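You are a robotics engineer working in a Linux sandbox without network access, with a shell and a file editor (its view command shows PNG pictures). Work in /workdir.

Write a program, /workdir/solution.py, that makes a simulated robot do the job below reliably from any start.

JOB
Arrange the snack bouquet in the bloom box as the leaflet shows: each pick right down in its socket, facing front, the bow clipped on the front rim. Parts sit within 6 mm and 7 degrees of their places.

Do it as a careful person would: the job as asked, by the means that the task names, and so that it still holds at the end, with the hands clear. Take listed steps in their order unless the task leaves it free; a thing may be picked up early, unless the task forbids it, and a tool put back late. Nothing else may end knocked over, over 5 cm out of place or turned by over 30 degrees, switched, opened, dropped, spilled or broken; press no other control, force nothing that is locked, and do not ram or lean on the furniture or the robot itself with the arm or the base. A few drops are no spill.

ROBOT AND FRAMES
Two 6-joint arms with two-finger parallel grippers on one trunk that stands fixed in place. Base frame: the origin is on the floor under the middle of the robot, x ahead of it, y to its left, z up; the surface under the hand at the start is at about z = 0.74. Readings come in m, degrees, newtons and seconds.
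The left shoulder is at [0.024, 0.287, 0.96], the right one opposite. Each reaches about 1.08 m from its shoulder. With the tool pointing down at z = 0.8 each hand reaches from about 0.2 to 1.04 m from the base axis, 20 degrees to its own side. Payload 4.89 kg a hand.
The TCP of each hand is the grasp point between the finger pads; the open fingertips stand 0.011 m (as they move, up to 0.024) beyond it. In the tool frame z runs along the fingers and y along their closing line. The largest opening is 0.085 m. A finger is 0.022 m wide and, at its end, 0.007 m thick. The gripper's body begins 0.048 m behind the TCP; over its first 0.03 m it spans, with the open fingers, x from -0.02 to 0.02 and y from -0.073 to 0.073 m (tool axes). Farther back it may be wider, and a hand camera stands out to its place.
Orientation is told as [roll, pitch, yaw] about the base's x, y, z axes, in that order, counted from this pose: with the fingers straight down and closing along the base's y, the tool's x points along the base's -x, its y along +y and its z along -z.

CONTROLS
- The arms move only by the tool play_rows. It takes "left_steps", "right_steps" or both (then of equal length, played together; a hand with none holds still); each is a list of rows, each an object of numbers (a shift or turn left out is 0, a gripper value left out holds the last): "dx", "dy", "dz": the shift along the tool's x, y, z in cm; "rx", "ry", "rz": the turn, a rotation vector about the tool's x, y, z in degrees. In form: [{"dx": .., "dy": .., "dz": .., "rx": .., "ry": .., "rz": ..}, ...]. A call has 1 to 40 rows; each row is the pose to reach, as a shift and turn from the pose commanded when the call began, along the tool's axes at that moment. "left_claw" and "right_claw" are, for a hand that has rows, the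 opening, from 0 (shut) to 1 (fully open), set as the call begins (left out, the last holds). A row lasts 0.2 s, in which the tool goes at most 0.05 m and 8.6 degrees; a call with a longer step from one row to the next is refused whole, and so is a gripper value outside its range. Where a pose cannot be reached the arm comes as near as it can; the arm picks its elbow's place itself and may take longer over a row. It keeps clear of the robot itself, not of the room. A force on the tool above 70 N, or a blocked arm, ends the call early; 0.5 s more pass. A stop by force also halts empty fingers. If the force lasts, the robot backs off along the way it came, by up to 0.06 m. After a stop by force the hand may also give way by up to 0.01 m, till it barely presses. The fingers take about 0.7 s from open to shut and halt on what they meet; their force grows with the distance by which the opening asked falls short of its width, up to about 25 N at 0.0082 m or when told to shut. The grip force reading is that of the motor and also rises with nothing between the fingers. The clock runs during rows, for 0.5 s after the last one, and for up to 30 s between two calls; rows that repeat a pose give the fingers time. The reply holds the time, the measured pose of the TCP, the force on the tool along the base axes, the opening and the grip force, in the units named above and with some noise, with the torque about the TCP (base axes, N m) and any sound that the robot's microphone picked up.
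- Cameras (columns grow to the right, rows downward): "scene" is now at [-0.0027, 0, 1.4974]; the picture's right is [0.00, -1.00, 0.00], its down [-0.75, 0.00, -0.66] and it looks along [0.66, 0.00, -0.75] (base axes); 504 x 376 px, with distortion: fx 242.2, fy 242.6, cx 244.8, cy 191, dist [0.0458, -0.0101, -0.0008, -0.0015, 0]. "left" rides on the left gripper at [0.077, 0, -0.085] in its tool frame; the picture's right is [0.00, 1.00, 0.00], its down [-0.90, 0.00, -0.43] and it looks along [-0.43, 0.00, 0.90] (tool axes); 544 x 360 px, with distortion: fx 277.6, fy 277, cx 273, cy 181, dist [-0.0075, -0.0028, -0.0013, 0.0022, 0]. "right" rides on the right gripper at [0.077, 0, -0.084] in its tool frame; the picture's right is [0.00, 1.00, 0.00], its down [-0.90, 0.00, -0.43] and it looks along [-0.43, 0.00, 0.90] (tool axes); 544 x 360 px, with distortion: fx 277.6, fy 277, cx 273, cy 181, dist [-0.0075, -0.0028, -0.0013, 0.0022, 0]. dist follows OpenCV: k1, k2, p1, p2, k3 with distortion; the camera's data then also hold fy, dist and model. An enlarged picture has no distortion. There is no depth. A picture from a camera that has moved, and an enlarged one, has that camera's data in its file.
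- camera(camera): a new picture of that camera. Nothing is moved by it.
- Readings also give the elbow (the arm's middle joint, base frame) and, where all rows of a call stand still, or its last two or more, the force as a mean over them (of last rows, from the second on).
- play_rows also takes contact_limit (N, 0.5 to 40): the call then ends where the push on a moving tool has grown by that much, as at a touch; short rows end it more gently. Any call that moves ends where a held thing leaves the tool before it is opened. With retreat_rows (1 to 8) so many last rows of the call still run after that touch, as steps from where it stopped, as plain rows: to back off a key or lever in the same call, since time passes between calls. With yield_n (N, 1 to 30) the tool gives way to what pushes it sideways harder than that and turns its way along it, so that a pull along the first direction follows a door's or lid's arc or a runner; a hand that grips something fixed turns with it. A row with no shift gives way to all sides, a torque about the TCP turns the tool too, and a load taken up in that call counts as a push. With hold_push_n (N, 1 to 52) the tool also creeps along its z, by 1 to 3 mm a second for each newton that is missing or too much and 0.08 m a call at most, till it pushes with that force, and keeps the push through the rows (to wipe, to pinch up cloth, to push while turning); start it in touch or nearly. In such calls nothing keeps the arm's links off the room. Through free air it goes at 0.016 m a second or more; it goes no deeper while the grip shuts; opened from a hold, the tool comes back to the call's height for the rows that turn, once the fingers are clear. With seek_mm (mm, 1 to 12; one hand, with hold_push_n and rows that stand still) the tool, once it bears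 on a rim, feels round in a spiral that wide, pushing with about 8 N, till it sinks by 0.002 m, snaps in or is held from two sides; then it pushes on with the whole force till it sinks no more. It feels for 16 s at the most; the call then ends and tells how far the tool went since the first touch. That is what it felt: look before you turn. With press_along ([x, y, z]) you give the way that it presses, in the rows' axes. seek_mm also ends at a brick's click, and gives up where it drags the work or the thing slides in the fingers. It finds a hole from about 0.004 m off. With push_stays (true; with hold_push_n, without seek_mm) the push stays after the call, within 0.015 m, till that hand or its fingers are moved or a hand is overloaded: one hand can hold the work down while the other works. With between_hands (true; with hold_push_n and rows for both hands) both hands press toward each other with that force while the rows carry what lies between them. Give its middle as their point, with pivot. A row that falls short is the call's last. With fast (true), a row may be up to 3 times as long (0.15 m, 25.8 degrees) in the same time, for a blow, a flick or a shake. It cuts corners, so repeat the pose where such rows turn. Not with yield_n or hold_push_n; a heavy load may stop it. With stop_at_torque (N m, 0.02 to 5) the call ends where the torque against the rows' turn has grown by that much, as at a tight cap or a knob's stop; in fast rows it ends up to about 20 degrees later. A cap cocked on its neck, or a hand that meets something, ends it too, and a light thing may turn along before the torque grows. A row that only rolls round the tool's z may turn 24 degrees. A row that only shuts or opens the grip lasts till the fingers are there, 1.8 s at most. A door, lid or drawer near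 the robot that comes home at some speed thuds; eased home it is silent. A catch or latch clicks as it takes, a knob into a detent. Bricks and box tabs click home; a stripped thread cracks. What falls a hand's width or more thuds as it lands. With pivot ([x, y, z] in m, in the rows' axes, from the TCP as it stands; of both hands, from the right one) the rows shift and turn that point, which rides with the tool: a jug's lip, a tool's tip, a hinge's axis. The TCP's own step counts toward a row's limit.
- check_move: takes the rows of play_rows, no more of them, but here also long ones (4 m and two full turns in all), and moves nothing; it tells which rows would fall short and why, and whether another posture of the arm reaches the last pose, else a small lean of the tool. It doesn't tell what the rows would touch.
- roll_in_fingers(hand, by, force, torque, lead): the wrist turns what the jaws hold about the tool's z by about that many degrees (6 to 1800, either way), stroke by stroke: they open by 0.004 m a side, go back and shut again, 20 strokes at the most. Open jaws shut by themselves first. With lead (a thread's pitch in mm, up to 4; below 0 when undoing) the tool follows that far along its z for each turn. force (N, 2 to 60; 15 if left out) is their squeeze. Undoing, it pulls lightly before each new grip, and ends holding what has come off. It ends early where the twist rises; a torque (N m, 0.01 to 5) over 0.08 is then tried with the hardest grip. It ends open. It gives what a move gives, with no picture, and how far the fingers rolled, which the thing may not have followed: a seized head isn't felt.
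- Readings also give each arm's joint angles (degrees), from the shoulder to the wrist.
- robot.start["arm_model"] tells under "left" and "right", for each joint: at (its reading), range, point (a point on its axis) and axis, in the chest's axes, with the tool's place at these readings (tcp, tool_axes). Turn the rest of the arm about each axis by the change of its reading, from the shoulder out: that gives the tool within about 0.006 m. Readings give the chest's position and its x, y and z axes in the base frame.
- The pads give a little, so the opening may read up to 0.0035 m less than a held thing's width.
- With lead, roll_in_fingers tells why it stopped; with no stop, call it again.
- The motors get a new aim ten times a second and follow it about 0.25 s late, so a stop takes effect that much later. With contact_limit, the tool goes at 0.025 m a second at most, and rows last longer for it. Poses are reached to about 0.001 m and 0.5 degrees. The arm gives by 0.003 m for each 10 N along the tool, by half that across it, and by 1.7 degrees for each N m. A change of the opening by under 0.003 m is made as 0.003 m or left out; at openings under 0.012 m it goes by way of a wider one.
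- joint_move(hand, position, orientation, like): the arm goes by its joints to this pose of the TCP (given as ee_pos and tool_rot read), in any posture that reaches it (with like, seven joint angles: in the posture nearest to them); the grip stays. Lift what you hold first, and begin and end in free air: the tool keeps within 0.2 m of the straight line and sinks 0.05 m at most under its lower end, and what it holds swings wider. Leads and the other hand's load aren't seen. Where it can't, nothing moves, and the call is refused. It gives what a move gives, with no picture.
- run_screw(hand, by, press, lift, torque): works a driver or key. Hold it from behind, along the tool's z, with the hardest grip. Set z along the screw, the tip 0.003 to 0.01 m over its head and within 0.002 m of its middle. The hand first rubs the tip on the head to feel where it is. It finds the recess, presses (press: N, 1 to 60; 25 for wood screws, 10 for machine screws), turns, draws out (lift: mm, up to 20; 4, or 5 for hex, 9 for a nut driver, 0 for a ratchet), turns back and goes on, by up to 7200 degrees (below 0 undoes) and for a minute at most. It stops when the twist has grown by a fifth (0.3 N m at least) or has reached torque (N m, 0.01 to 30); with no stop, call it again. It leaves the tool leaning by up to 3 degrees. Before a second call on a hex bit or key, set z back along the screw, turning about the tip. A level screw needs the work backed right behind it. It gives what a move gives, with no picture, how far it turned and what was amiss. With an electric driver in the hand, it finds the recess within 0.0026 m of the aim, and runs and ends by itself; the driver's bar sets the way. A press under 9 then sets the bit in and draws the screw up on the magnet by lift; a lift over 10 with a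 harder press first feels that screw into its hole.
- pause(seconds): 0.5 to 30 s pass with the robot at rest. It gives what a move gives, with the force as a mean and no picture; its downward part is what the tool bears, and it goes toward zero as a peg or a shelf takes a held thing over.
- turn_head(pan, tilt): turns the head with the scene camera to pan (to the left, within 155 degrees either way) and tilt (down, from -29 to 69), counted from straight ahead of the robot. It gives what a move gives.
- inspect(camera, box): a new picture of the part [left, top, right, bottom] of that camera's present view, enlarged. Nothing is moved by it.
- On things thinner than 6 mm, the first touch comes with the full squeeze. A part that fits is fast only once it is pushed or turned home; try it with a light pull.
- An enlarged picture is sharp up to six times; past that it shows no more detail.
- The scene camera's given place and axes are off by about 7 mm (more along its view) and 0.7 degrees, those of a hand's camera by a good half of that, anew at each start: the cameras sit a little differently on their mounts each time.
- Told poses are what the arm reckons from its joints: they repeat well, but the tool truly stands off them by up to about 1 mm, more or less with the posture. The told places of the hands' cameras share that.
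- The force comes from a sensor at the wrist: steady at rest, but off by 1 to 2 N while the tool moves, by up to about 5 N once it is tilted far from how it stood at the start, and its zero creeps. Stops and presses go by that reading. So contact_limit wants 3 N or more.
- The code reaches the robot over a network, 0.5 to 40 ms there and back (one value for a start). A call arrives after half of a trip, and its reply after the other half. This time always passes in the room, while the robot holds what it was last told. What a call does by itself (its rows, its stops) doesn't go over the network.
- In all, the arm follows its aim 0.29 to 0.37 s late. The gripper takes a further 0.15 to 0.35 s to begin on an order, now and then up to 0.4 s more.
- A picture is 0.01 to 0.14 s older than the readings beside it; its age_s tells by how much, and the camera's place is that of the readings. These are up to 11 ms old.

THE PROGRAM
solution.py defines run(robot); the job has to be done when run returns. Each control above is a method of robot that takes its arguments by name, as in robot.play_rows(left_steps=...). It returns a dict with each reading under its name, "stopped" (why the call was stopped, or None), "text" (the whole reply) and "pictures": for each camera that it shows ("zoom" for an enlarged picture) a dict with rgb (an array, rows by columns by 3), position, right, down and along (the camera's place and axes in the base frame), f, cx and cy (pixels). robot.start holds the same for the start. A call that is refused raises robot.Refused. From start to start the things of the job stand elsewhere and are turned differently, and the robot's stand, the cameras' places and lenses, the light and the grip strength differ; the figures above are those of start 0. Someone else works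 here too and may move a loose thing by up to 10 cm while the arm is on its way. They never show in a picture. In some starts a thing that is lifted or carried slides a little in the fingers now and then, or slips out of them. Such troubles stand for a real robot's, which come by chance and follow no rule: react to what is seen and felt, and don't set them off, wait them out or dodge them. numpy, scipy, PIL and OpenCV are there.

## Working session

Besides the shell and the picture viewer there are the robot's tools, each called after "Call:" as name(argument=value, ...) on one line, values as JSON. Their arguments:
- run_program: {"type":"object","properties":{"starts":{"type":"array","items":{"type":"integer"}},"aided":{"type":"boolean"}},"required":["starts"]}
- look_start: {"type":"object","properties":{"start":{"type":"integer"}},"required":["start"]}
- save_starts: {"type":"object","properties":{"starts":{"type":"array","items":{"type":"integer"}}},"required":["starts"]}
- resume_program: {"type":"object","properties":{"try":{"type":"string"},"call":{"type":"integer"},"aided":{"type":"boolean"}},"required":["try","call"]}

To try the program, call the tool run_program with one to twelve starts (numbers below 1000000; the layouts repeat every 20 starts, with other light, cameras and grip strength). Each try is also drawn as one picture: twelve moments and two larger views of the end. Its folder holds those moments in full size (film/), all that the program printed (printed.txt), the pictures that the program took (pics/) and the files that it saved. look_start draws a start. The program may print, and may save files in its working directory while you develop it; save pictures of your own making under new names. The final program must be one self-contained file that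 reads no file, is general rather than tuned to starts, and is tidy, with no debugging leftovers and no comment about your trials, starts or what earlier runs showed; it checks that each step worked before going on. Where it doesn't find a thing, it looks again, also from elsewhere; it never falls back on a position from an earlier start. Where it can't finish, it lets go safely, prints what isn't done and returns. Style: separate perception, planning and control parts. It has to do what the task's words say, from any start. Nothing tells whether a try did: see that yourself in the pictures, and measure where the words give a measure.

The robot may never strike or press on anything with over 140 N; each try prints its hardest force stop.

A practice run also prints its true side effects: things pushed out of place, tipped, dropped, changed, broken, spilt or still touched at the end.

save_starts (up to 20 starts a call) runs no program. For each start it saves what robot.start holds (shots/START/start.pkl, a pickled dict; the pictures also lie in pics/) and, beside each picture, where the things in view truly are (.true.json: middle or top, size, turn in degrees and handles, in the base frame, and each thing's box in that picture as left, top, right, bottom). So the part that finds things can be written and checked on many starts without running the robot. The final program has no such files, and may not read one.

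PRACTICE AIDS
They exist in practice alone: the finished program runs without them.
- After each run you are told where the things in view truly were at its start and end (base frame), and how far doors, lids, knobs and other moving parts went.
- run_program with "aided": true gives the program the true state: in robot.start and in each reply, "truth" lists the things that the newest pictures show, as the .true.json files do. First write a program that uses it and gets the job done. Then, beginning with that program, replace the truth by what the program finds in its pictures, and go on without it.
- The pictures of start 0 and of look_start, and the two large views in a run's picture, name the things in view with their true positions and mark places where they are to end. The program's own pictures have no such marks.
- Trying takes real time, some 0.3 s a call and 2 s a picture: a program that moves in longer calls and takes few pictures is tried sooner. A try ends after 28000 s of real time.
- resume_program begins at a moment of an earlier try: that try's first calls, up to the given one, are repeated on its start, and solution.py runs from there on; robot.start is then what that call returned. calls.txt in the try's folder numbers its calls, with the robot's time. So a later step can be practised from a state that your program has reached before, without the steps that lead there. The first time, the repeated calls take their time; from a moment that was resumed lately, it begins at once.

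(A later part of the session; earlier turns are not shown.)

```bash
cd /workdir && cat src/40_planning.py
```

```text
# ======================================================================================
# Planning
# ======================================================================================

UP = np.array([0, 0, 1.0])
TABLETOP = block((0, 1500), 1500, (640, 740))
TRUNK = block((-250, 130), 330, (700, 1100)) + block((-120, 70), 110, (1100, 1600))
LIFT = 0.048  # how far off a grasp begins
BEFORE_PRESS = np.array([0, -0.018, 0.022])  # how far off the press on the bow begins, in the box's frame
MOST_SKEW = 11  # of the bow in the fingers
DETOUR = 50  # the cost of having to lay a part down on its way and grip it anew
LEVERS = np.radians([0.8, 0.8, 0.7, 0.5, 0.5, 0.15])  # about how far a degree of each joint moves things


class Trouble(Exception):
    """A step could not be done as planned."""


class NoWay(Trouble):
    """No plan was found, and trying again from the same state will not find one."""


class World:
    """All that is known of the table."""

    def __init__(self, hands):
        self.hands, self.box, self.racks, self.parts = hands, None, [], []
        self.clutter = block((450, 1500), 1500, (740, 1010))
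        self.bare = []     # places on the table
        self.missing = []  # parts, at the places where they were last

    def other(self, hand):
        return self.hands[hand is self.hands[0]]

    def stands(self):
        return [self.box] + self.racks if self.box else []

    def load(self, carrier):
        return [part for part in self.parts if part.carrier is carrier]

    def waiting(self, kind):
        return [part for part in self.parts if part.model is kind and not part.home]

    def open_sockets(self):
        """The empty sockets of the box and the racks, as (stand, pose on it)."""
        sockets = [(self.box, seat) for seat in SOCKETS]
        sockets += [(rack, seat) for rack, (_, seats) in zip(self.racks, RACKS)
                    for kind, seat in seats if kind is not BOW]
        return [(stand, seat) for stand, seat in sockets
                if all(apart(seat, part.local)[0] > 0.017 for part in self.load(stand))]

    def cargo(self, carrier):
        """Solids of a carrier's load, in its own frame."""
        return join(part.model.solids.at(part.local) for part in self.load(carrier))

    def things(self, *without):
        """Solids of the things and arms, but for those named and what these carry."""
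        things = [thing for thing in self.stands() + self.parts if thing.carrier not in without]
        return join(each.solids() for each in things + self.hands if each not in without)

    def stands_at(self, part):
        """Those of the box and the racks that a part is in, or lies close to."""
        points = apply(part.pose, np.vstack([part.model.foot, part.model.head]))
        return [stand for stand in self.stands() if stand.solids().distance(points).min() < 0.015]

    def stray(self, hand, q):
        """How far each posture takes a hand's load from the middle of the work toward the table's edges."""
        far = np.zeros(len(q))
        for part in self.load(hand):
            places = [*self.bare, *(stand.pose[:3, 3] for stand in self.stands())]
            hull = cv2.convexHull(np.float32(places)[:, :2].copy())
            heads = apply(hand.arm.tool(q) @ part.local, part.model.head).mean(1)
            far += [max(-cv2.pointPolygonTest(hull, head[:2], True), 0) for head in heads]
        return far

    def mover(self, hand, gap, *without, load=Solids(), other=None):
        """A hand's arm among the things on the table and the other arm, at rest unless its solids are given."""
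        other = self.other(hand).solids(self.other(hand).home) if other is None else other
        fixed = self.things(*self.hands, *without) + other + self.clutter + TABLETOP + TRUNK
        return Mover(hand.arm, gripper(gap) + load, fixed)

    def carrier(self, hand):
        """The mover for a hand with what it holds, once the other arm is at rest."""
        return self.mover(hand, hand.gap, load=self.cargo(hand))

    def as_it_is(self, hand):
        """The mover for a hand with what it holds, with the other arm where it is now."""
        other = self.other(hand)
        return self.mover(hand, hand.gap, load=self.cargo(hand),
                          other=other.solids() + self.cargo(other).at(other.pose))


def travel(a, b):
    """About how far an arm moves between postures."""
    return np.linalg.norm((a - b) * LEVERS, axis=-1)


class Mover:
    """An arm with its tool among solids that stand still."""

    def __init__(self, arm, tool, fixed):
        self.arm, self.fixed = arm, fixed
        self.body = arm.links[1:] + tool
        self.frame = np.minimum(np.arange(1, len(self.body) + 1), 4)

    def room(self, q, limit):
        poses = self.arm.frames(q)[:, self.frame] @ self.body.poses
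        return np.concatenate([gaps(part, self.body.halves, self.fixed, limit)
                               for part in np.array_split(poses, 1 + len(poses) // 40)])

    def strain(self, tools, least, ample=0.02):
        """How awkward each series of tool poses is; inf if out of reach, or with less room than the least."""
        q = self.arm.joints(tools)
        fine = self.arm.allows(q).all(1)
        cost = np.full(len(tools), np.inf)
        if fine.any():
            q, tools = q[fine], tools[fine]
            room = self.room(q.reshape(-1, 6), ample).reshape(q.shape[:2]).min(1)
            awkward = 2 * (1 + tools[..., 2, 2]) + ramp(q[..., 2], 40, 14) ** 2 + ramp(np.abs(q[..., 5]), 150, 170) / 2
            cramped = 3 * (1 - room / ample) ** 2 + 5 * ramp(room, 0.0015, 0.0005) + 15 * ramp(room, 0.0005, -0.004)
            cost[fine] = np.where(room < np.broadcast_to(least, len(fine))[fine], np.inf, cramped + awkward.max(1))
        return cost

    def stopovers(self, start, goal, count):
        """Postures to try between two tool poses: next to either of them, and anywhere between."""
        tools = []
        for T in (start, goal):
            ways = np.vstack([np.zeros(3), T[:3, 0], -T[:3, 0], T[:3, 1], -T[:3, 1], (-1, 0, 0)]) * (1, 1, 0)
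            tools += [pose(way * far + UP * high) @ T
                      for way in ways for far in (0.05, 0.12) for high in (0.02, 0.1, 0.2)]
            tools += [T @ shift(z=-back) for back in (0.04, 0.1)] + [pose(UP * 0.28) @ T]
        q = self.arm.joints(np.array([start, goal]))
        blends = self.arm.tool(q[0] + RANDOM.uniform(-0.1, 1.1, (count, 6)) * (q[1] - q[0]))
        blends[:, :3, 3] += RANDOM.uniform((-0.2, -0.15, -0.03), (0.04, 0.15, 0.28), (count, 3))
        shaken = np.array([start, goal]) @ twist(
            RANDOM.normal(size=(count // 2, 2, 6)) * spread_of(0.025, 6) - np.eye(6)[2] * 0.05)
        q = self.arm.joints(np.concatenate([tools, blends, *shaken]))
        return q[self.arm.allows(q)]

    def route(self, start, goal, slope, count, trail, toll):
        """Postures from one tool pose to another. The room asked for grows with the distance from both."""
        ends = np.array([start, goal])
        nodes = self.arm.joints(ends)
        if not np.isfinite(nodes).all():
            return None
        spare = self.room(nodes, 0.03)
        if spare[1] < -0.004:
            return None

        def clear(q):
            far = np.linalg.norm(self.arm.tool(q)[:, None, :3, 3] - ends[:, :3, 3], axis=2)
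            return self.room(q, 0.03) > np.minimum(spare + slope * far, 0.012 + 0.12 * slope).min(1) - 0.002

        def snag(a, b, spacing):
            q = np.linspace(a, b, int(travel(a, b) / spacing) + 4)
            q = q[~clear(q)]
            return q[len(q) // 2] if len(q) else None

        if snag(*nodes, 0.008) is None:
            return nodes
        more = np.unique(np.vstack([self.stopovers(start, goal, count), *trail]), axis=0)
        nodes = np.vstack([nodes, more[clear(more)]])
        return shortest_way(nodes, toll(nodes), snag, 2 * count)


def shortest_way(nodes, tolls, snag, tries):
    """Postures from the first node to the second, or None. Legs are tested as needed; those near a snag get dearer."""
    lengths = travel(nodes[:, None], nodes) + 1e-9
    cost, proven = lengths ** 1.2 + 0.06 + tolls, set()
    for _ in range(tries):
        total, after = dijkstra(cost, indices=1, return_predecessors=True)
        if np.isinf(total[0]):
            break
        path = [0]
        while path[-1] != 1:
            path.append(after[path[-1]])
        for spacing, (a, b) in itertools.product((0.05, 0.008), zip(path, path[1:])):
            where = None if (spacing, a, b) in proven else snag(nodes[a], nodes[b], spacing)
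            if where is not None:
                break
            proven.add((spacing, a, b))
        else:
            return nodes[path]
        squares = travel(nodes, where) ** 2
        along = (squares[:, None] - squares) / (2 * lengths) + lengths / 2
        beside = squares[:, None] - along ** 2 + (along - np.clip(along, 0, lengths)) ** 2
        cost += 0.25 / (1 + beside / 0.05 ** 2) ** 2
        cost[a, b] = cost[b, a] = np.inf
    return None


def plan_route(world, hand, tool, efforts):
    """Postures that take the hand to a pose with as much room as can be had, or None."""
    mover = world.as_it_is(hand)
    routes = (mover.route(hand.pose, tool, slope, count, hand.trail[-12:], lambda q: 4 * world.stray(hand, q))
              for slope, count in efforts)
    return next((route for route in routes if route is not None), None)


def plan_exit(world, hand, liked):
    """The end of the freest straight way into the open for a hand and its load, by choice the liked way."""
    ways = (turn("z", np.arange(0, 360, 30))[:, None]
            @ turn("y", np.array([20, 40, 60, 80])))[..., :3, 2].reshape(-1, 3)
    ways = np.vstack([liked, UP, ways, *(np.outer((-1, 1), part.pose[:3, 2]) for part in world.load(hand))])
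    lengths = np.arange(1, 21) * LIFT / 8
    tools = placed((ways[:, None] * lengths[:, None]).reshape(-1, 3), hand.pose[None])
    q = hand.arm.joints(tools)
    room = np.where(hand.arm.allows(q), world.as_it_is(hand).room(np.nan_to_num(q), 0.025), -1).reshape(len(ways), -1)
    cost = (np.cumsum((np.maximum(0.002 - room, 0) / 0.004) ** 2, 1) + 8 * ramp(room, 0.025, 0) + 15 * lengths
            - (ways @ liked)[:, None] + np.where(lengths < LIFT - MM, np.inf, 0))
    return tools[cost.argmin()]


def way_out(kind, place):
    """The direction in which a part is taken up from a place."""
    return UP if kind is BOW else place[:3, 2]


def backed_off(tools, up, distance):
    """Tool poses drawn back from a part: as nearly along up as the pads can slide."""
    closing = tools[..., :3, 1]
    away = tools.copy()
    away[..., :3, 3] += distance * unit(up - (closing @ up)[..., None] * closing)
    return away


def sights(target, headings, tilts, distances):
    """Tool poses whose camera has the target in the part of its picture that the fingers leave free."""
    aim = np.radians(17)
    aims = CAMERA[:3, 3] + np.outer(distances, (-np.sin(aim), 0, np.cos(aim)))
    turns = turn("z", headings)[:, None] @ turn("y", np.degrees(aim) - np.array(tilts)) @ DOWN
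    return (pose(target) @ turns[:, :, None] @ placed(-aims)).reshape(-1, 4, 4)


def outlooks(mover, points, screen, tilts, distances):
    """Tool poses from which the camera sees the points past the screen, the camera's places, and what each costs."""
    tools = sights(points.mean(0), np.arange(0, 360, 15), tilts, distances)
    cost = mover.strain(tools[:, None], 0.02, 0.04) / 2
    eyes = (tools @ CAMERA)[:, :3, 3]
    for k in np.flatnonzero(np.isfinite(cost)):
        hidden = screen.hide(eyes[k], points).mean()
        cost[k] += 6 * hidden if hidden < 0.8 else np.inf
    fine = np.isfinite(cost)
    return tools[fine], eyes[fine], cost[fine]


def viewpoints(mover, points, screen, count, tilts, distances):
    """Tool poses for seeing the points from different sides, as near the first tilt as can be."""
    tools, eyes, cost = outlooks(mover, points, screen, tilts, distances)
    cost += np.abs(np.degrees(np.arccos(unit(eyes - points.mean(0))[:, 2])) - tilts[0]) / 25
    bearings, chosen = unit((eyes - points.mean(0))[:, :2]), []
    while len(chosen) < count and np.isfinite(cost).any():
        k = cost.argmin()
        chosen.append(tools[k])
        alike = bearings @ bearings[k]
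        cost += np.where(alike > 0.9, np.inf, 1.5 * alike)
    return sorted(chosen, key=lambda T: mover.arm.joints(T)[5])


def above(world, hand, tool, stand):
    """The tool pose raised until the hand and its load are over a stand and its load, and the camera sees the stand.

    The bow goes on in front of the picks, and need not be lifted over them.
    """
    body, load = gripper(hand.gap) + world.cargo(hand), world.cargo(stand).at(stand.pose)
    under = stand.solids() if any(part.model is BOW for part in world.load(hand)) else stand.solids() + load
    rise = max(under.corners()[:, 2].max() + 0.02 - body.at(tool).corners()[:, 2].min(), 0)
    steps = spots(np.arange(-120, 121, 40), np.arange(-120, 121, 40), np.linspace(0, rise / MM, 6))
    tools, points = placed(steps, tool[None]), apply(stand.pose, stand.model.pattern[0][2])
    cost = (world.carrier(hand).strain(tools[:, None], 0.005) + 20 * (rise - steps[:, 2])
            + 8 * np.linalg.norm(steps[:, :2], axis=1)
            + 20 * world.stray(hand, np.nan_to_num(hand.arm.joints(tools))))
    best = np.inf, tool
    for k in np.argsort(cost):
        if cost[k] < best[0]:
            camera = tools[k] @ CAMERA
            local = apply(inv(camera), points)
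            seen = ((np.abs(local[:, :2]) < local[:, 2:] * (0.9, 0.6)).all(1)
                    & ~(body.at(tools[k]) + load).hide(camera[:3, 3], points))
            best = min(best, (cost[k] + 8 * ramp(seen.mean(), 0.4, 0), tools[k]), key=lambda option: option[0])
    return best[1]


def top_grips(kind):
    """Tool poses in a part's frame that take it from above, and how little each is liked."""
    if kind is BOW:  # across its loops, with the fingers in front of the box's wall; a skew grip won't push it on
        options = [(turn("y", roll) @ turn("x", lean) @ shift(y=-0.011) @ turn("z", 90),
                    ((lean - 25) / 30) ** 2 + abs(roll) / 4 + 9 * (abs(roll) > MOST_SKEW))
                   for lean in range(0, 57, 7) for roll in range(-18, 19, 6)]
    else:
        options = [(turn("y", lean) @ shift(z=-0.0125), (lean / 36) ** 2) for lean in range(-42, 43, 7)]
    grips = [pose(kind.hold) @ T @ turn("z", side) @ DOWN @ shift(z=-fingertip(kind.thickness))
             for T, _ in options for side in (0, 180)]
    return np.array(grips), np.repeat([cost for _, cost in options], 2)


def strain_at(world, hand, part, place, grips):
    """The strain of taking the part up from a place, or of setting it there, with each grip."""
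    mover = world.mover(hand, part.model.opening, part, load=jaws(part.model.opening))
    tools = np.stack([backed_off(place @ grips, way_out(part.model, place), d) for d in np.linspace(0, LIFT, 5)], 1)
    return mover.strain(tools, -0.003, 0.012)


def box_grips(world, hand, part, seat):
    """The grips from above, and the cost of setting the part in its seat with each."""
    grips, dislike = top_grips(part.model)
    return grips, dislike + strain_at(world, hand, part, world.box.pose @ seat, grips)


def plan_fetch(world, part, seat):
    """The cost, the hand and the grip from above that take a part from where it is to its seat in the box."""
    grips, _ = top_grips(part.model)
    setting = np.array([box_grips(world, hand, part, seat)[1] for hand in world.hands])
    costs = (np.minimum(setting, setting.min() + DETOUR) + part.misses * RANDOM.random(len(grips))
             + [strain_at(world, hand, part, part.pose, grips) + 2 * np.linalg.norm((hand.arm.base - part.pose)[:2, 3])
                for hand in world.hands])
    side, k = np.unravel_index(costs.argmin(), costs.shape)
    return costs.min(), world.hands[side], grips[k]


def gauge_views(world, hand, kind, tool, place):
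    """The cost of two poses from which the other hand sees a part that the hand holds at a place, and the poses.

    They look across its foot, about at right angles to each other: aslant at a pick, along the slot of the bow.
    """
    helper, holder, points = world.other(hand), hand.solids(tool), apply(place, kind.foot)
    mover = world.mover(helper, helper.gap, other=holder + kind.solids.at(place))
    stands = world.things(*world.hands)
    tools, eyes, cost = outlooks(mover, points, holder + stands + kind.solids.only("").at(place),
                                 (45, 60), (0.23, 0.27))
    if not len(tools):
        return np.inf, []
    rays, q = unit(apply(inv(place), eyes) - kind.foot.mean(0)), helper.arm.joints(tools)
    bearings = unit(rays[:, :2])
    cost += [stands.hide(eye, 2.5 * points - 1.5 * eye).mean() for eye in eyes]
    cost += 6 * ramp(np.abs(rays[:, 2]), 0.6, 0.95) + 0.2 * travel(q, helper.arm.joints(helper.home))
    first, both = ((30 * bearings[:, 1] ** 2, cost) if kind is BOW
                   else (0, cost + 4 * ramp(np.abs(rays[:, 1]), 0.5, 0.15)))
    pairs = (first + both)[:, None] + both + 8 * (bearings @ bearings.T) ** 4 + 0.5 * travel(q[:, None], q)
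    return pairs.min(), tools[list(np.unravel_index(pairs.argmin(), pairs.shape))]


def plan_station(world, hand, part, goal):
    """A tool pose over bare table, on the way to the goal, where the other hand can look at the held part."""
    points = np.concatenate([world.bare + UP * height for height in (0.06, 0.1, 0.17)])
    places = placed(points, turn("z", np.arange(0, 360, 30)))
    tools = places @ inv(part.local)
    detour = sum(travel(hand.arm.joints(tools), hand.arm.joints(T)) for T in (hand.pose, goal))
    rank = np.repeat(np.tile(np.arange(len(world.bare)), 3), 12)
    cost = (world.carrier(hand).strain(tools[:, None], 0.025, 0.05) + np.nan_to_num(detour)
            + 0.05 * rank + 8 * places[:, 2, 3])
    totals = {k: cost[k] + gauge_views(world, hand, part.model, tools[k], places[k])[0]
              for k in np.argsort(cost)[:120:4] if np.isfinite(cost[k])}
    if not np.isfinite(min(totals.values(), default=np.inf)):
        raise NoWay(f"no room to look at the {part.model.name} in the hand")
    return tools[min(totals, key=totals.get)]


def plan_laying(world, hand, part):
    """The tool pose that puts a held part on bare table, as low as the hand can get it."""
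    body = (gripper(hand.gap + 0.016) + world.cargo(hand)).corners()
    turns = turn("z", np.arange(0, 360, 30))[:, None] @ turn("x", np.arange(-90, 91, 15)) @ pose(-part.model.hold)
    tools = placed(world.bare[:6], turns.reshape(-1, 4, 4)) @ inv(part.local)
    tools[:, 2, 3] += TABLE - apply(tools, body)[..., 2].min(1)
    heights = apply(tools @ part.local, part.model.head)[..., 2].mean(1) - TABLE
    cost = 40 * heights + 0.1 * np.repeat(np.arange(6), len(tools) // 6)
    for rise, least in ((LIFT, 0.025), (0.012, 0.011)):
        cost += world.carrier(hand).strain((pose(UP * rise) @ tools)[:, None], least, 1.6 * least)
    if np.isinf(cost.min()):
        raise NoWay(f"no room to lay the {part.model.name} down")
    return tools[cost.argmin()]


def straddles_rim(place):
    """Whether the bow, at a place in the box's frame, has only to be pressed down."""
    distance, angle = apart(place @ shift(z=-0.008), RIM)
    across, along = np.abs(place - RIM)[(1, 0), 3]
    return distance < 0.012 and angle < 13 and across < 0.0055 and along < 0.005


def plan_press(world, bow, seat):
    """The hand, and its pose in the box's frame, whose shut fingertips bear on the top of the bow once that is home."""
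    box, options = world.box, list(itertools.product(range(14, 64, 7), (0, -12, 12), (0, 90, 180, 270)))
    presses = np.array([seat @ shift(0, -0.005, 0.0007) @ turn("y", roll) @ turn("x", lean)
                        @ shift(y=0.011 if spin % 180 else 0.007) @ turn("z", spin) @ DOWN @ shift(z=-fingertip(0))
                        for lean, roll, spin in options])
    series = box.pose @ placed(np.outer((0, 0.5, 1), BEFORE_PRESS * UP)) @ presses[:, None]
    picks = join(part.solids() for part in world.load(box) if part is not bow)
    costs = np.array([world.mover(hand, 0, box).strain(series, 0.002)
                      + Mover(hand.arm, gripper(0), picks).strain(series, -0.011, 0.008)
                      + world.mover(hand, 0).strain(box.pose @ pose(BEFORE_PRESS) @ presses[:, None], 0.001, 0.01)
                      + 0.5 * np.nan_to_num(travel(hand.arm.joints(series[:, 0]), hand.arm.joints(hand.pose)))
                      + [abs(roll) / 12 for _, roll, _ in options] for hand in world.hands])
    if np.isinf(costs.min()):
        raise NoWay("no room to press the bow down")
    side, k = np.unravel_index(costs.argmin(), costs.shape)
    return world.hands[side], presses[k]


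def plan_pinch(world, hand, part):
    """Ways to pinch a loose part by its stick, head or clip: (cost, grip, width, opening), the best first."""
    kind, along = part.model, part.pose[:3, 2]
    across = unit(np.cross(UP, along))
    level = pose(part.pose[:3, 3], np.column_stack([along, across, np.cross(along, across)]))
    others = world.things(*world.hands, part) + world.clutter + TRUNK + world.other(hand).solids(world.other(hand).home)
    others, head = others[others.colours != "wood"], part.solids().only("").grown(-0.002)
    ground = (TABLETOP + join(rack.solids().only("wood") for rack in world.racks)).at(shift(z=-0.0045))  # is felt for
    if kind is BOW:
        holds = [(0.018, 0.0, (-0.008, -0.012), (0.004, 0.002), others + head, 0.0)]
    else:
        holds = [(0.008, 0.0, np.arange(0.008, kind.bare - 0.0105, 0.006), np.arange(0.002, 0.0105, 0.002),
                  others + head, 1.0)]
    if kind in (COCONUT, WAFER) and abs(part.pose[2, 0]) < 0.5:
        holds.append((2 * kind.solids.halves[-1, 0], -0.007, kind.bare + np.array([0.02, 0.034]),
                      (0.007, 0.004, 0.002), others, 0.0))
    if kind is not BOW and abs(part.pose[2, 0]) > 0.6:  # on edge, its head can be taken by the faces
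        holds.append((kind.thickness, kind.hold[1], np.linspace(kind.bare + 0.015, kind.hold[2], 3),
                      np.array([0.016, 0.01]) - kind.head[:, 0].max(), others, 2.0))
    ways = []
    for (width, y, heights, depths, fixed, base), spare in itertools.product(holds, (0.014, 0.007)):
        z, depth, lean, tilt, side = np.array(list(itertools.product(
            heights, depths, range(-75, 76, 15), (0, -12, 12, -24, 24), (0, 180)))).T
        tools = (pose(part.pose[:3, 1] * y) @ level @ twist(np.outer(z, np.eye(6)[0]) - np.outer(depth, np.eye(6)[2]))
                 @ turn("x", tilt) @ turn("y", lean) @ turn("z", side) @ DOWN @ shift(z=-fingertip(width)))
        cost = (base + np.abs(lean) / 30 + np.abs(tilt) / 8 + 250 * (max(depths) - depth) + 10 * np.abs(z - 0.03)
                + 0.008 / spare)
        cost += part.misses * RANDOM.random(len(cost)) + 3 * (z < 0.01) + 2 * (np.abs(lean) > 45)
        for gap in (width, width + spare):
            cost[np.isinf(Mover(hand.arm, gripper(gap), ground).strain(
                tools[:, None], 0.0003 + 0.003 * (tilt != 0)))] = np.inf
        tools, cost = tools[np.isfinite(cost)], cost[np.isfinite(cost)]
        series = tools[:, None] @ placed(np.outer((0, -0.01, -0.025, -LIFT), UP))
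        cost += Mover(hand.arm, gripper(width + spare) + jaws(width), fixed).strain(series, 0.0005, 0.008)
        ways += [(c, inv(part.pose) @ tool, width, width + spare) for c, tool in zip(cost, tools) if np.isfinite(c)]
    return sorted(ways, key=lambda way: way[0])


def plan_taking(world, giver, kind, tool, place, grips, costs, room=0.005):
    """The cost and the grip with which the other hand takes a part that the giver holds at a place."""
    taking = world.mover(world.other(giver), kind.opening, other=giver.solids(tool, 0.03))
    tools = np.stack([backed_off(place @ grips, place[:3, 2], d) for d in (0, LIFT / 2, LIFT)], 1)
    total = costs + taking.strain(tools, room, 0.02)
    return total.min(), grips[total.argmin()]


def plan_meeting(world, giver, kind, pinch, grips, costs):
    """Where the giver offers a pinched part to the other hand: the cost and the pick's pose."""
    taker, best = world.other(giver), (np.inf, None)
    turns = (turn("z", np.arange(0, 360, 30))[:, None] @ turn("x", np.array([-60, -45, -30, 30, 45, 60]))
             @ pose(-kind.hold))
    places = placed(np.concatenate([world.bare[:4] + UP * height for height in (0.17, 0.25)]), turns.reshape(-1, 4, 4))
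    giving = world.mover(giver, 0.01, load=kind.solids.at(inv(pinch)))
    offer = giving.strain((places @ pinch)[:, None], 0.025, 0.05) + 5 * (places[:, 2, 3] - TABLE)
    lean = 2 * (1 - places[:, 2, 2]) - 1.5 * places[:, 1, 2] * taker.arm.sign
    for k in np.argsort(offer + lean)[:16]:
        if np.isfinite(offer[k]):
            cost = offer[k] + plan_taking(world, giver, kind, places[k] @ pinch, places[k], grips, costs)[0]
            if cost < best[0] and kind is not BOW:
                cost += gauge_views(world, giver, kind, places[k] @ pinch, places[k])[0] / 2
            if cost < best[0]:
                best = cost, places[k]
    return best


def plan_rescue(world, part, seat):
    """The hand that pinches a lying part for the other one, its grip, the width and the opening; or None."""
    plans = []
    for giver in world.hands:
        grips, costs = box_grips(world, world.other(giver), part, seat)
        for cost, pinch, *gaps_used in plan_pinch(world, giver, part)[:6]:
            meeting = plan_meeting(world, giver, part.model, pinch, grips, costs)[0]
            plans.append((cost + min(meeting, DETOUR), giver, pinch, *gaps_used))
            if np.isfinite(meeting):
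                break
    return min(plans, key=lambda plan: plan[0])[1:] if plans else None


def plan_drag(world, part):
    """The hand, the pose where its shut fingertips touch a lying part, and the shift into the open; or None."""
    others, body = world.things(*world.hands, part) + world.clutter, part.solids().at(shift(z=0.005))
    head, foot = apply(part.pose, part.model.head).mean(0), apply(part.pose, part.model.foot)
    top = head + UP * (0.05 - 0.05 * min(part.solids().grown(0.002).hits(head + 0.05 * UP, head[None]).min(), 1))
    leans = np.array([turn("y", a) @ turn("x", b) for a, b in ((0, 0), (25, 0), (-25, 0), (0, 25), (0, -25))])
    tools = (pose(top) @ turn("z", np.arange(0, 360, 30))[:, None] @ leans @ DOWN
             @ shift(z=-fingertip(0))).reshape(-1, 4, 4)
    steps, plans = [], []
    for step in apply(turn("z", np.arange(0, 360, 15)), spots((20, 45, 80), 0, 0)).reshape(-1, 3):
        room = gaps(placed(np.outer(np.linspace(0, 1, 10), step))[:, None] @ body.poses, body.halves, others, 0.01)
        if room.min() > min(room[0], 0) - 0.002:
            openness = sum(min(others.distance(foot + step + UP * height).min() / height, 1) for height in (0.02, 0.07))
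            steps.append((6 * np.linalg.norm(head + step - world.bare[0]) - openness
                          + 0.2 * part.misses * RANDOM.random(), step))
    for (cost, step), hand in itertools.product(sorted(steps, key=lambda each: each[0])[:12], world.hands):
        way = placed(np.vstack([UP * 0.03, UP * 0.004 + np.outer(np.linspace(0, 1, 6), step)]))
        strain = world.mover(hand, 0, part).strain(way @ tools[:, None], 0.002, 0.01)
        plans.append((4 * cost + strain.min(), hand, tools[strain.argmin()], step))
    plans = [plan for plan in plans if np.isfinite(plan[0])]
    return min(plans, key=lambda plan: plan[0])[1:] if plans else None
```

```bash
cd /workdir && sed -n 1,420p src/50_control.py
```

```text
# ======================================================================================
# Control
# ======================================================================================

ROW_KEYS = "dx", "dy", "dz", "rx", "ry", "rz"
TOUCH, FIRM = 4.0, 35.0  # newtons
EMPTY = 0.3 * MM  # shut fingers with nothing between them read less
FRICTION = 0.5  # of a stick on a socket, at the most
TRIES = 8
FAINT, PLAIN = 0.025, 0.15  # the likeness of a loose part that is worth a closer look, and of one that leaves no doubt
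NUDGES = np.array([(0, 0), (0, 0), (0, 1.5), (0, -1.5), (1.5, 0), (-1.5, 0)]) * MM


class Bump(Trouble):
    """A hand has met something where the way was thought to be free."""


class Eye(Camera):
    """A camera of the robot."""

    def __init__(self, robot, name):
        super().__init__()
        self.robot, self.name = robot, name
        picture = robot.start["pictures"][name]
        self.f, self.centre = picture["f"], np.array([picture["cx"], picture["cy"]])
        self.size = np.array(picture["rgb"].shape[1::-1])
        self.balanced(picture["rgb"])

    def view(self, directions, known, slack=0.4 * MM):
        """An enlarged picture that takes in the directions, which are given in the camera's frame."""
        pixels = np.clip(self.f * directions[:, :2] / np.maximum(directions[:, 2:], 0.01) + self.centre, 0, self.size)
        size = self.size * np.clip((np.ptp(pixels, axis=0) / self.size).max(), 0.2, 1)
        corner = np.clip((pixels.min(0) + pixels.max(0) - size) / 2, 0, self.size - size)
        reply = self.robot.inspect(camera=self.name, box=[int(round(v)) for v in (*corner, *corner + size)])
        return View(reply["pictures"]["zoom"], self, known, slack)


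class Hand:
    """One arm with its gripper and camera."""

    def __init__(self, robot, side):
        self.robot, self.side, self.arm, self.eye = robot, side, Arm(side), Eye(robot, side)
        self.home, self.trail = shift(0.4, 0.62 * self.arm.sign, 1.12) @ DOWN, []
        self.read(robot.start)

    def read(self, reply):
        axes = Rotation.from_euler("xyz", reply[f"{self.side}_tool_rot"], degrees=True).as_matrix()
        self.pose = pose(reply[f"{self.side}_ee_pos"], axes) @ DOWN
        self.gap = reply[f"{self.side}_finger_gap"]

    def solids(self, tool=None, gap=None):
        tool = self.pose if tool is None else tool
        links = self.arm.links.at(self.arm.frames(np.nan_to_num(self.arm.joints(tool)))[:4])
        return links + gripper(self.gap if gap is None else gap).at(tool)

    def view(self, points, margin, known, slack=0.4 * MM):
        local = apply(inv(self.pose @ CAMERA @ self.eye.mount), points)
        return self.eye.view((local[:, None] + CORNERS * (margin, margin, 0)).reshape(-1, 3), known, slack)

    def play(self, tools, **options):
        """Go through the tool poses, a row for each; True if a touch has ended the move."""
        steps = untwist(inv(self.pose) @ tools) * np.repeat((100, 180 / np.pi), 3)
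        rows = [dict(zip(ROW_KEYS, step)) for step in steps.tolist()]
        try:
            reply = self.robot.play_rows(**{f"{self.side}_steps": rows + rows[-1:]}, **options)
        except self.robot.Refused as refusal:
            raise Trouble(str(refusal)) from refusal
        self.read(reply)
        why = reply["stopped"]
        if why and "as much as was asked" not in why:
            raise Trouble(why) if "left the tool" in why else Bump(why)
        return bool(why)

    def fingers(self, gap):
        self.play(np.repeat(self.pose[None], 3, 0), **{f"{self.side}_claw": min(gap / FULL_GAP, 1.0)})

    def is_empty(self):
        self.fingers(0)
        return self.gap < EMPTY

    def swing(self, q, pace):
        """Go straight in the joints, easing off and on, and never fast downward."""
        start = self.arm.joints(self.pose)
        self.trail.append(start)
        tools = self.arm.tool(np.linspace(start, q, 41))
        length, angle = apart(tools[:-1], tools[1:])
        rows = 40 * max(length.max() / 0.042 / pace, angle.max() / 7.6 / pace, -np.diff(tools[:, 2, 3]).min() / 0.02)
        calls = int(rows // 35) + 1
        speeds = np.convolve(np.ones(int(rows / calls) + 1), np.ones(3))
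        for call in range(calls):
            self.play(self.arm.tool(start + np.outer(call + speeds.cumsum() / speeds.sum(), q - start) / calls))

    def line(self, tool):
        self.play(between(self.pose, tool))

    def feel(self, tool, step, force=TOUCH):
        """Go straight and slowly; True if a touch has ended the move."""
        return self.play(between(self.pose, tool, step), contact_limit=force)

    def pause(self, seconds):
        reply = self.robot.pause(seconds=seconds)
        self.read(reply)
        return reply

    def force(self):
        return np.array(self.pause(1.5)[f"{self.side}_contact_force"])

    def bear_down(self, force, step=(0, 0, 0)):
        """Press straight down from where the tool touches, and keep that up through a level step."""
        way = placed(np.outer(np.clip(np.linspace(-0.4, 1, 32), 0, 1), step), self.pose[None])
        self.play(way, hold_push_n=force, press_along=(-self.pose[2, :3]).tolist())

    def is_caught(self, free):
        """Whether what is held resists a light pull; free is the force on it in free air."""
        slack = 0
        while slack < 4:
            push = (self.force() - free) @ UP
            if push < -1.5:
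                return True
            slack += 1 if push < 1 else 0.3
            self.line(pose(UP * (1 + max(push, 0) / 4) * MM) @ self.pose)
        return False

    def settle(self, tool):
        """Take out what is left of the error at a pose."""
        for _ in range(2):
            distance, angle = apart(self.pose, tool)
            if distance > 0.3 * MM or angle > 0.12:
                self.line(tool)


class Job:
    def __init__(self, robot):
        self.robot, self.head = robot, Eye(robot, "scene")
        self.hands = [Hand(robot, "left"), Hand(robot, "right")]
        self.world = World(self.hands)
        self.surfaces = []

    # ---- moving ----

    def move(self, hand, tool, first=True):
        """Take the hand to a pose, round all that is known; out of a tight spot it first feels its way."""
        for force in (6, 10):
            if self.world.as_it_is(hand).room(hand.arm.joints(hand.pose[None]), 0)[0] < -0.003:
                self.ease_out(hand, UP, force)
        for _ in range(2):
            for q in self.find_way(hand, tool, first)[1:]:
                hand.swing(q, 0.8 if self.world.load(hand) else 1.0)
            if apart(hand.pose, tool)[0] < 0.005:
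                return
        raise Bump(f"the {hand.side} hand did not get where it was sent")

    def find_way(self, hand, tool, first):
        """The postures on a free way to a pose; for a hand that goes first, the other one makes way if it has to."""
        world, other = self.world, self.world.other(hand)
        route = plan_route(world, hand, tool, [(0.15, 120), (0.1, 300)])
        if route is None and first and not world.load(other):
            with contextlib.suppress(NoWay):
                self.move(other, other.home, first=False)
        if route is None:
            route = plan_route(world, hand, tool, [(0.1, 300), (0.05, 400), (0.0, 400)])
        if route is None:
            raise NoWay(f"no free way for the {hand.side} hand")
        return route

    def ease_out(self, hand, liked, force):
        hand.feel(plan_exit(self.world, hand, liked), 3.5 * MM, force)

    def rest(self, hand):
        if apart(hand.pose, hand.home)[0] > 0.01:
            self.move(hand, hand.home)

    def make_way_for(self, hand):
        other = self.world.other(hand)
        if not self.world.load(other):
            self.rest(other)

    def open_to(self, hand, gap):
        """Set the opening of an empty hand, where its fingers have room for that."""
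        if abs(gap - hand.gap) > 0.002:
            mover = self.world.mover(hand, gap, load=jaws(max(gap, hand.gap)))
            if mover.room(hand.arm.joints(hand.pose[None]), 0.01)[0] < 0.004:
                self.rest(hand)
            hand.fingers(gap)

    def arms(self):
        return join(hand.solids() for hand in self.hands).grown(0.0015)

    def nearest_hand(self, place):
        free = [hand for hand in self.hands if not self.world.load(hand)]
        return min(free, key=lambda hand: np.linalg.norm(hand.arm.base[:2, 3] - place[:2]))

    # ---- looking ----

    def look_round(self, hand, points, margin, known, count, tilts, distances, screen=Solids()):
        """Pictures of the points from several sides, past the screen and what is known to stand round them."""
        world = self.world
        self.make_way_for(hand)
        self.open_to(hand, FULL_GAP)
        views = []
        for tool in viewpoints(world.as_it_is(hand), points, known + screen + world.clutter, count, tilts, distances):
            self.move(hand, tool)
            views.append(hand.view(points, margin, known + self.arms()))
        if len(views) < 2:
            raise NoWay("no place to look from")
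        return views

    def overview(self, pan, tilt):
        self.robot.turn_head(pan=pan, tilt=tilt)
        return self.head.view(CORNERS[1::2] * (0.6, 0.4, 1), self.arms())

    def find_stands(self):
        """Where the box and the racks stand, roughly."""
        world, places = self.world, on_table(np.arange(0.3, 1.1, 0.008), np.arange(-0.7, 0.7, 0.008))
        stands = [Thing(BOX, np.eye(4))] + [Thing(model, np.eye(4)) for model, _ in RACKS]
        parts = [Thing(kind, seat, rack) for rack, (_, seats) in zip(stands[1:], RACKS) for kind, seat in seats]
        wanted = list(stands)
        for pan, tilt in ((0, 50), (22, 50), (-22, 50), (0, 40), (0, 62)):
            view = self.overview(pan, tilt)
            for stand in list(wanted):
                stand.local, score = find_stand([view], stand.model, [p for p in parts if p.carrier is stand], places)
                if score > 0.1:
                    wanted.remove(stand)
            if not wanted:
                world.box, world.racks, world.parts = stands[0], stands[1:], parts
                return
        raise Trouble(f"the {wanted[0].model.name} is not to be seen")

    def find_room(self):
        self.world.bare = bare_places(self.overview(0, 60), self.world.things(*self.hands))

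    def scan(self, rack):
        """Three pictures a little apart, for what else stands round the rack and the box."""
        hand, behind = self.nearest_hand(rack.pose[:3, 3]), rack.pose[:3, 1]
        target = (rack.pose + self.world.box.pose)[:3, 3] / 2 + 0.1 * behind + 0.12 * UP
        heading = np.degrees(np.arctan2(behind[1], behind[0]))
        tools = sights(target, heading + np.array([0, -20, 20]), (45, 35), (0.5, 0.56))
        tools = tools[:, None] @ CAMERA @ placed(np.array([(0, 0, 0), (0.04, 0, 0), (0, -0.04, 0)])) @ inv(CAMERA)
        cost = self.world.carrier(hand).strain(tools, 0.02, 0.04) + 0.1 * np.arange(len(tools))
        views = []
        for tool in tools[cost.argmin()]:
            self.move(hand, tool)
            views.append(hand.eye.view(CORNERS[1::2], self.arms()))
        self.surfaces.append((views[0], surface_points(views)))
        self.rest(hand)

    def map_clutter(self, tolerance):
        points = np.concatenate([apply(view.pose, local) for view, local in self.surfaces])
        points = points[points[:, 2] > TABLE + 0.035]
        beside = self.world.things(*self.hands).distance(points * (1, 1, 0) + UP * TABLE) > tolerance
        self.world.clutter = columns_under(points[beside])

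    def calibrate(self, hand):
        """How the hand's camera sits on its mount, and where the box stands, from all round the box."""
        box = self.world.box
        for _ in range(2):
            views = self.look_round(hand, apply(box.pose, ring(95, 56, 60)), 0.03,
                                    self.world.things(box, *self.hands), 6, (10, 25, 40), (0.24, 0.3, 0.36))
            guess, _ = find_stand(views, BOX, [], around(box.pose[:3, 3], 0.12, 0.008))
            found = fit(views, BOX.solids, guess, spread_of(0.01, 3) * LEVEL, 0.008, spread_of(0.005, 0.4))
            box.local = found.pose
            if found.share > 0.55:
                hand.eye.mount = hand.eye.mount @ found.mount
                return
        raise Trouble("the box does not look as it should")

    def examine(self, rack):
        """Where a rack stands, from close by."""
        points = apply(rack.pose, ring(83, 110, 30))
        views = self.look_round(self.nearest_hand(rack.pose[:3, 3]), points, 0.1, Solids(), 3, (25, 40), (0.36, 0.42))
        self.locate(rack, views, 0.04)

    def search_for(self, stand, views, radius):
        heading = np.degrees(np.arctan2(stand.pose[1, 0], stand.pose[0, 0]))
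        return find_stand(views, stand.model, self.world.load(stand), around(stand.pose[:3, 3], radius, 0.008),
                          heading + np.arange(-48, 49, 4))

    def locate(self, stand, views, radius):
        """Set the pose of the box or a rack from pictures; with a radius, it is first searched for that far.

        False if the pictures take in too little of it.
        """
        guess = self.search_for(stand, views, radius)[0] if radius else stand.pose
        solids = stand.model.solids + self.world.cargo(stand).grown(0.002).blank()
        found = fit(views, solids, guess, spread_of(0.003, 1) * LEVEL, 0.004 if radius else 0.002)
        if found.visible < 40 and not radius:
            return False
        stand.doubted = found.share < 0.4
        if stand.doubted:
            raise Trouble(f"the {stand.model.name} is not where it was")
        stand.local = found.pose
        return True

    def lose(self, part):
        part.pass_to(None)
        self.world.parts.remove(part)
        self.world.missing.append(part)

    def regain(self, kind, place):
        """Enter a missing part at the place where it has been found."""
        world, part = self.world, Thing(kind, place)
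        world.missing.remove(min(world.missing, key=lambda lost: (lost.model is not kind, apart(lost.pose, place)[0])))
        world.parts.append(part)
        tops = world.clutter.poses[:, :3, 3] + world.clutter.halves * UP
        world.clutter = world.clutter[part.solids().distance(tops) > 0.02]
        if kind is BOW and straddles_rim(inv(world.box.pose) @ place):
            part.pass_to(world.box)
        return part

    def spot(self, views, kind, place, radius, *without):
        """The pose and likeness of what looks most like a loose part of the kind near the place."""
        world = self.world
        if kind is BOW:
            found, score = find_on_rim(views, world.box.pose @ RIM)
            if score > 0.17:
                return found, score
        alike = (join(part.solids() for part in world.parts if part not in without)
                 + world.things().only("socket", "holder"))
        views = [view.masked(alike.grown(0.002)) for view in views]
        return find_bow(views, place, radius) if kind is BOW else find_loose(views, kind, place, radius)

    def survey(self):
        for hand in self.hands:
            self.rest(hand)
        self.find_stands()
        self.find_room()
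        self.surfaces = []
        for rack in self.world.racks:
            self.scan(rack)
        self.map_clutter(0.04)
        for hand in self.hands:
            self.calibrate(hand)
        for rack in self.world.racks:
            self.examine(rack)
        self.map_clutter(0.02)

    def find_again(self, stand):
        """Find the box or a rack after it has been moved."""
        for hand in self.hands:
            self.park(hand)
        place = stand.pose[:3, 3]
        view = self.overview(float(np.degrees(np.arctan2(place[1], place[0]))), 50)
        found, score = self.search_for(stand, [view], 0.15)
        if score > 0.03:
            stand.local = found
        hand = self.nearest_hand(place)
        self.locate(stand, self.look_round(hand, stand.solids().corners(), 0.06, Solids(), 3,
                                           (15, 30), (0.42, 0.5)), 0.1)
        self.world.bare = self.world.bare[np.argsort(stand.solids().distance(self.world.bare) < 0.055, kind="stable")]

    def watch(self, hand, stand):
        """Set the pose of the box or a rack from where the hand is; False if too little of it is in sight."""
        known = self.world.things(stand, *self.hands) + self.arms() + self.world.cargo(hand).at(hand.pose).grown(0.003)
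        return self.locate(stand, [hand.view(stand.solids().corners(), 0.01, known)], 0)

    def hover(self, hand, tool, stand):
        """Go high over a tool pose, and see from there that the box or the rack is in its place."""
        self.make_way_for(hand)
        self.move(hand, above(self.world, hand, tool, stand))
        if not self.watch(hand, stand):
            self.find_again(stand)
            self.make_way_for(hand)

    def hunt(self, kind):
        """Look for a missing part, where it was last and then all over the table."""
        world = self.world
        last = [np.array([*part.pose[:2, 3], TABLE]) for part in world.missing[::-1] if part.model is kind]
        last.append(world.box.pose[:3, 3] + 0.04 * UP)
        others = on_table((0.36, 0.56, 0.76), (-0.4, -0.2, 0, 0.2, 0.4))
        for place in last + sorted(others, key=lambda other: np.linalg.norm(other - last[0])):
            with contextlib.suppress(NoWay):
                views = self.look_round(self.nearest_hand(place), place + ring(70, 70, 5), 0.1, Solids(), 3,
                                        (25, 12, 45), (0.34, 0.42), world.things(*self.hands))
                found, score = self.spot(views, kind, place, 0.17)
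                found = self.study(kind, found) if score > FAINT else None
                if found is not None:
                    self.regain(kind, found)
                    return
        print(f"The {kind.name} is nowhere to be seen.")

    def recover(self, kind, tip):
        """Find a part that has got away; a pick may have fallen into a socket, and stand there."""
        world = self.world
        near = [Thing(kind, seat, stand) for stand, seat in world.open_sockets()
                if kind is not BOW and np.linalg.norm((stand.pose @ seat)[:2, 3] - tip[:2]) < 0.05]
        if near:
            points, screen = np.vstack([signs_of(part) for part in near]), world.things(*self.hands)
            views = self.look_round(self.nearest_hand(tip), points, 0.025, Solids(), 3, (35, 50), (0.3, 0.36), screen)
            found = find_standing(views, kind, np.array([part.pose for part in near]), screen)
            if found is not None:
                self.regain(kind, found).pass_to(min(near, key=lambda part: apart(part.pose, found)[0]).carrier)
                return
        self.hunt(kind)

    def study(self, kind, guess, *without):
        """The pose of a loose part from close by, once two looks agree on it; None if it is not there.

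        A pick that is mostly hidden is looked at from more sides, and counts only if its edges fit well.
        """
        screen, sides = self.world.things(*without, *self.hands), 3
        for _ in range(4):
            points = apply(guess, np.vstack([kind.foot, kind.head]))
            views = self.look_round(self.nearest_hand(points.mean(0)), points, 0.03, Solids(), sides,
                                    (38, 50, 26, 14), (0.24, 0.3, 0.36), screen)
            found, score = self.spot(views, kind, points.mean(0), 0.08, *without)
            sure = score > PLAIN
            if kind is not BOW:
                solids = kind.solids + screen.grown(-0.001).at(inv(found)).blank()
                edges = fit(views, solids, found, spread_of(0.003, (4, 4, 3)), 0.003, step=MM)
                found = edges.pose if edges.share > 0.4 else found
                sure |= sides > 3 and score > FAINT and edges.share > 0.72 and edges.visible > 150
            distance, angle = apart(guess, found)
            if sure and distance < 0.02 and angle < 60:
                return found
            if sure:
                guess = found
            elif sides == 3 and score > FAINT / 2:
                sides = 6
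```

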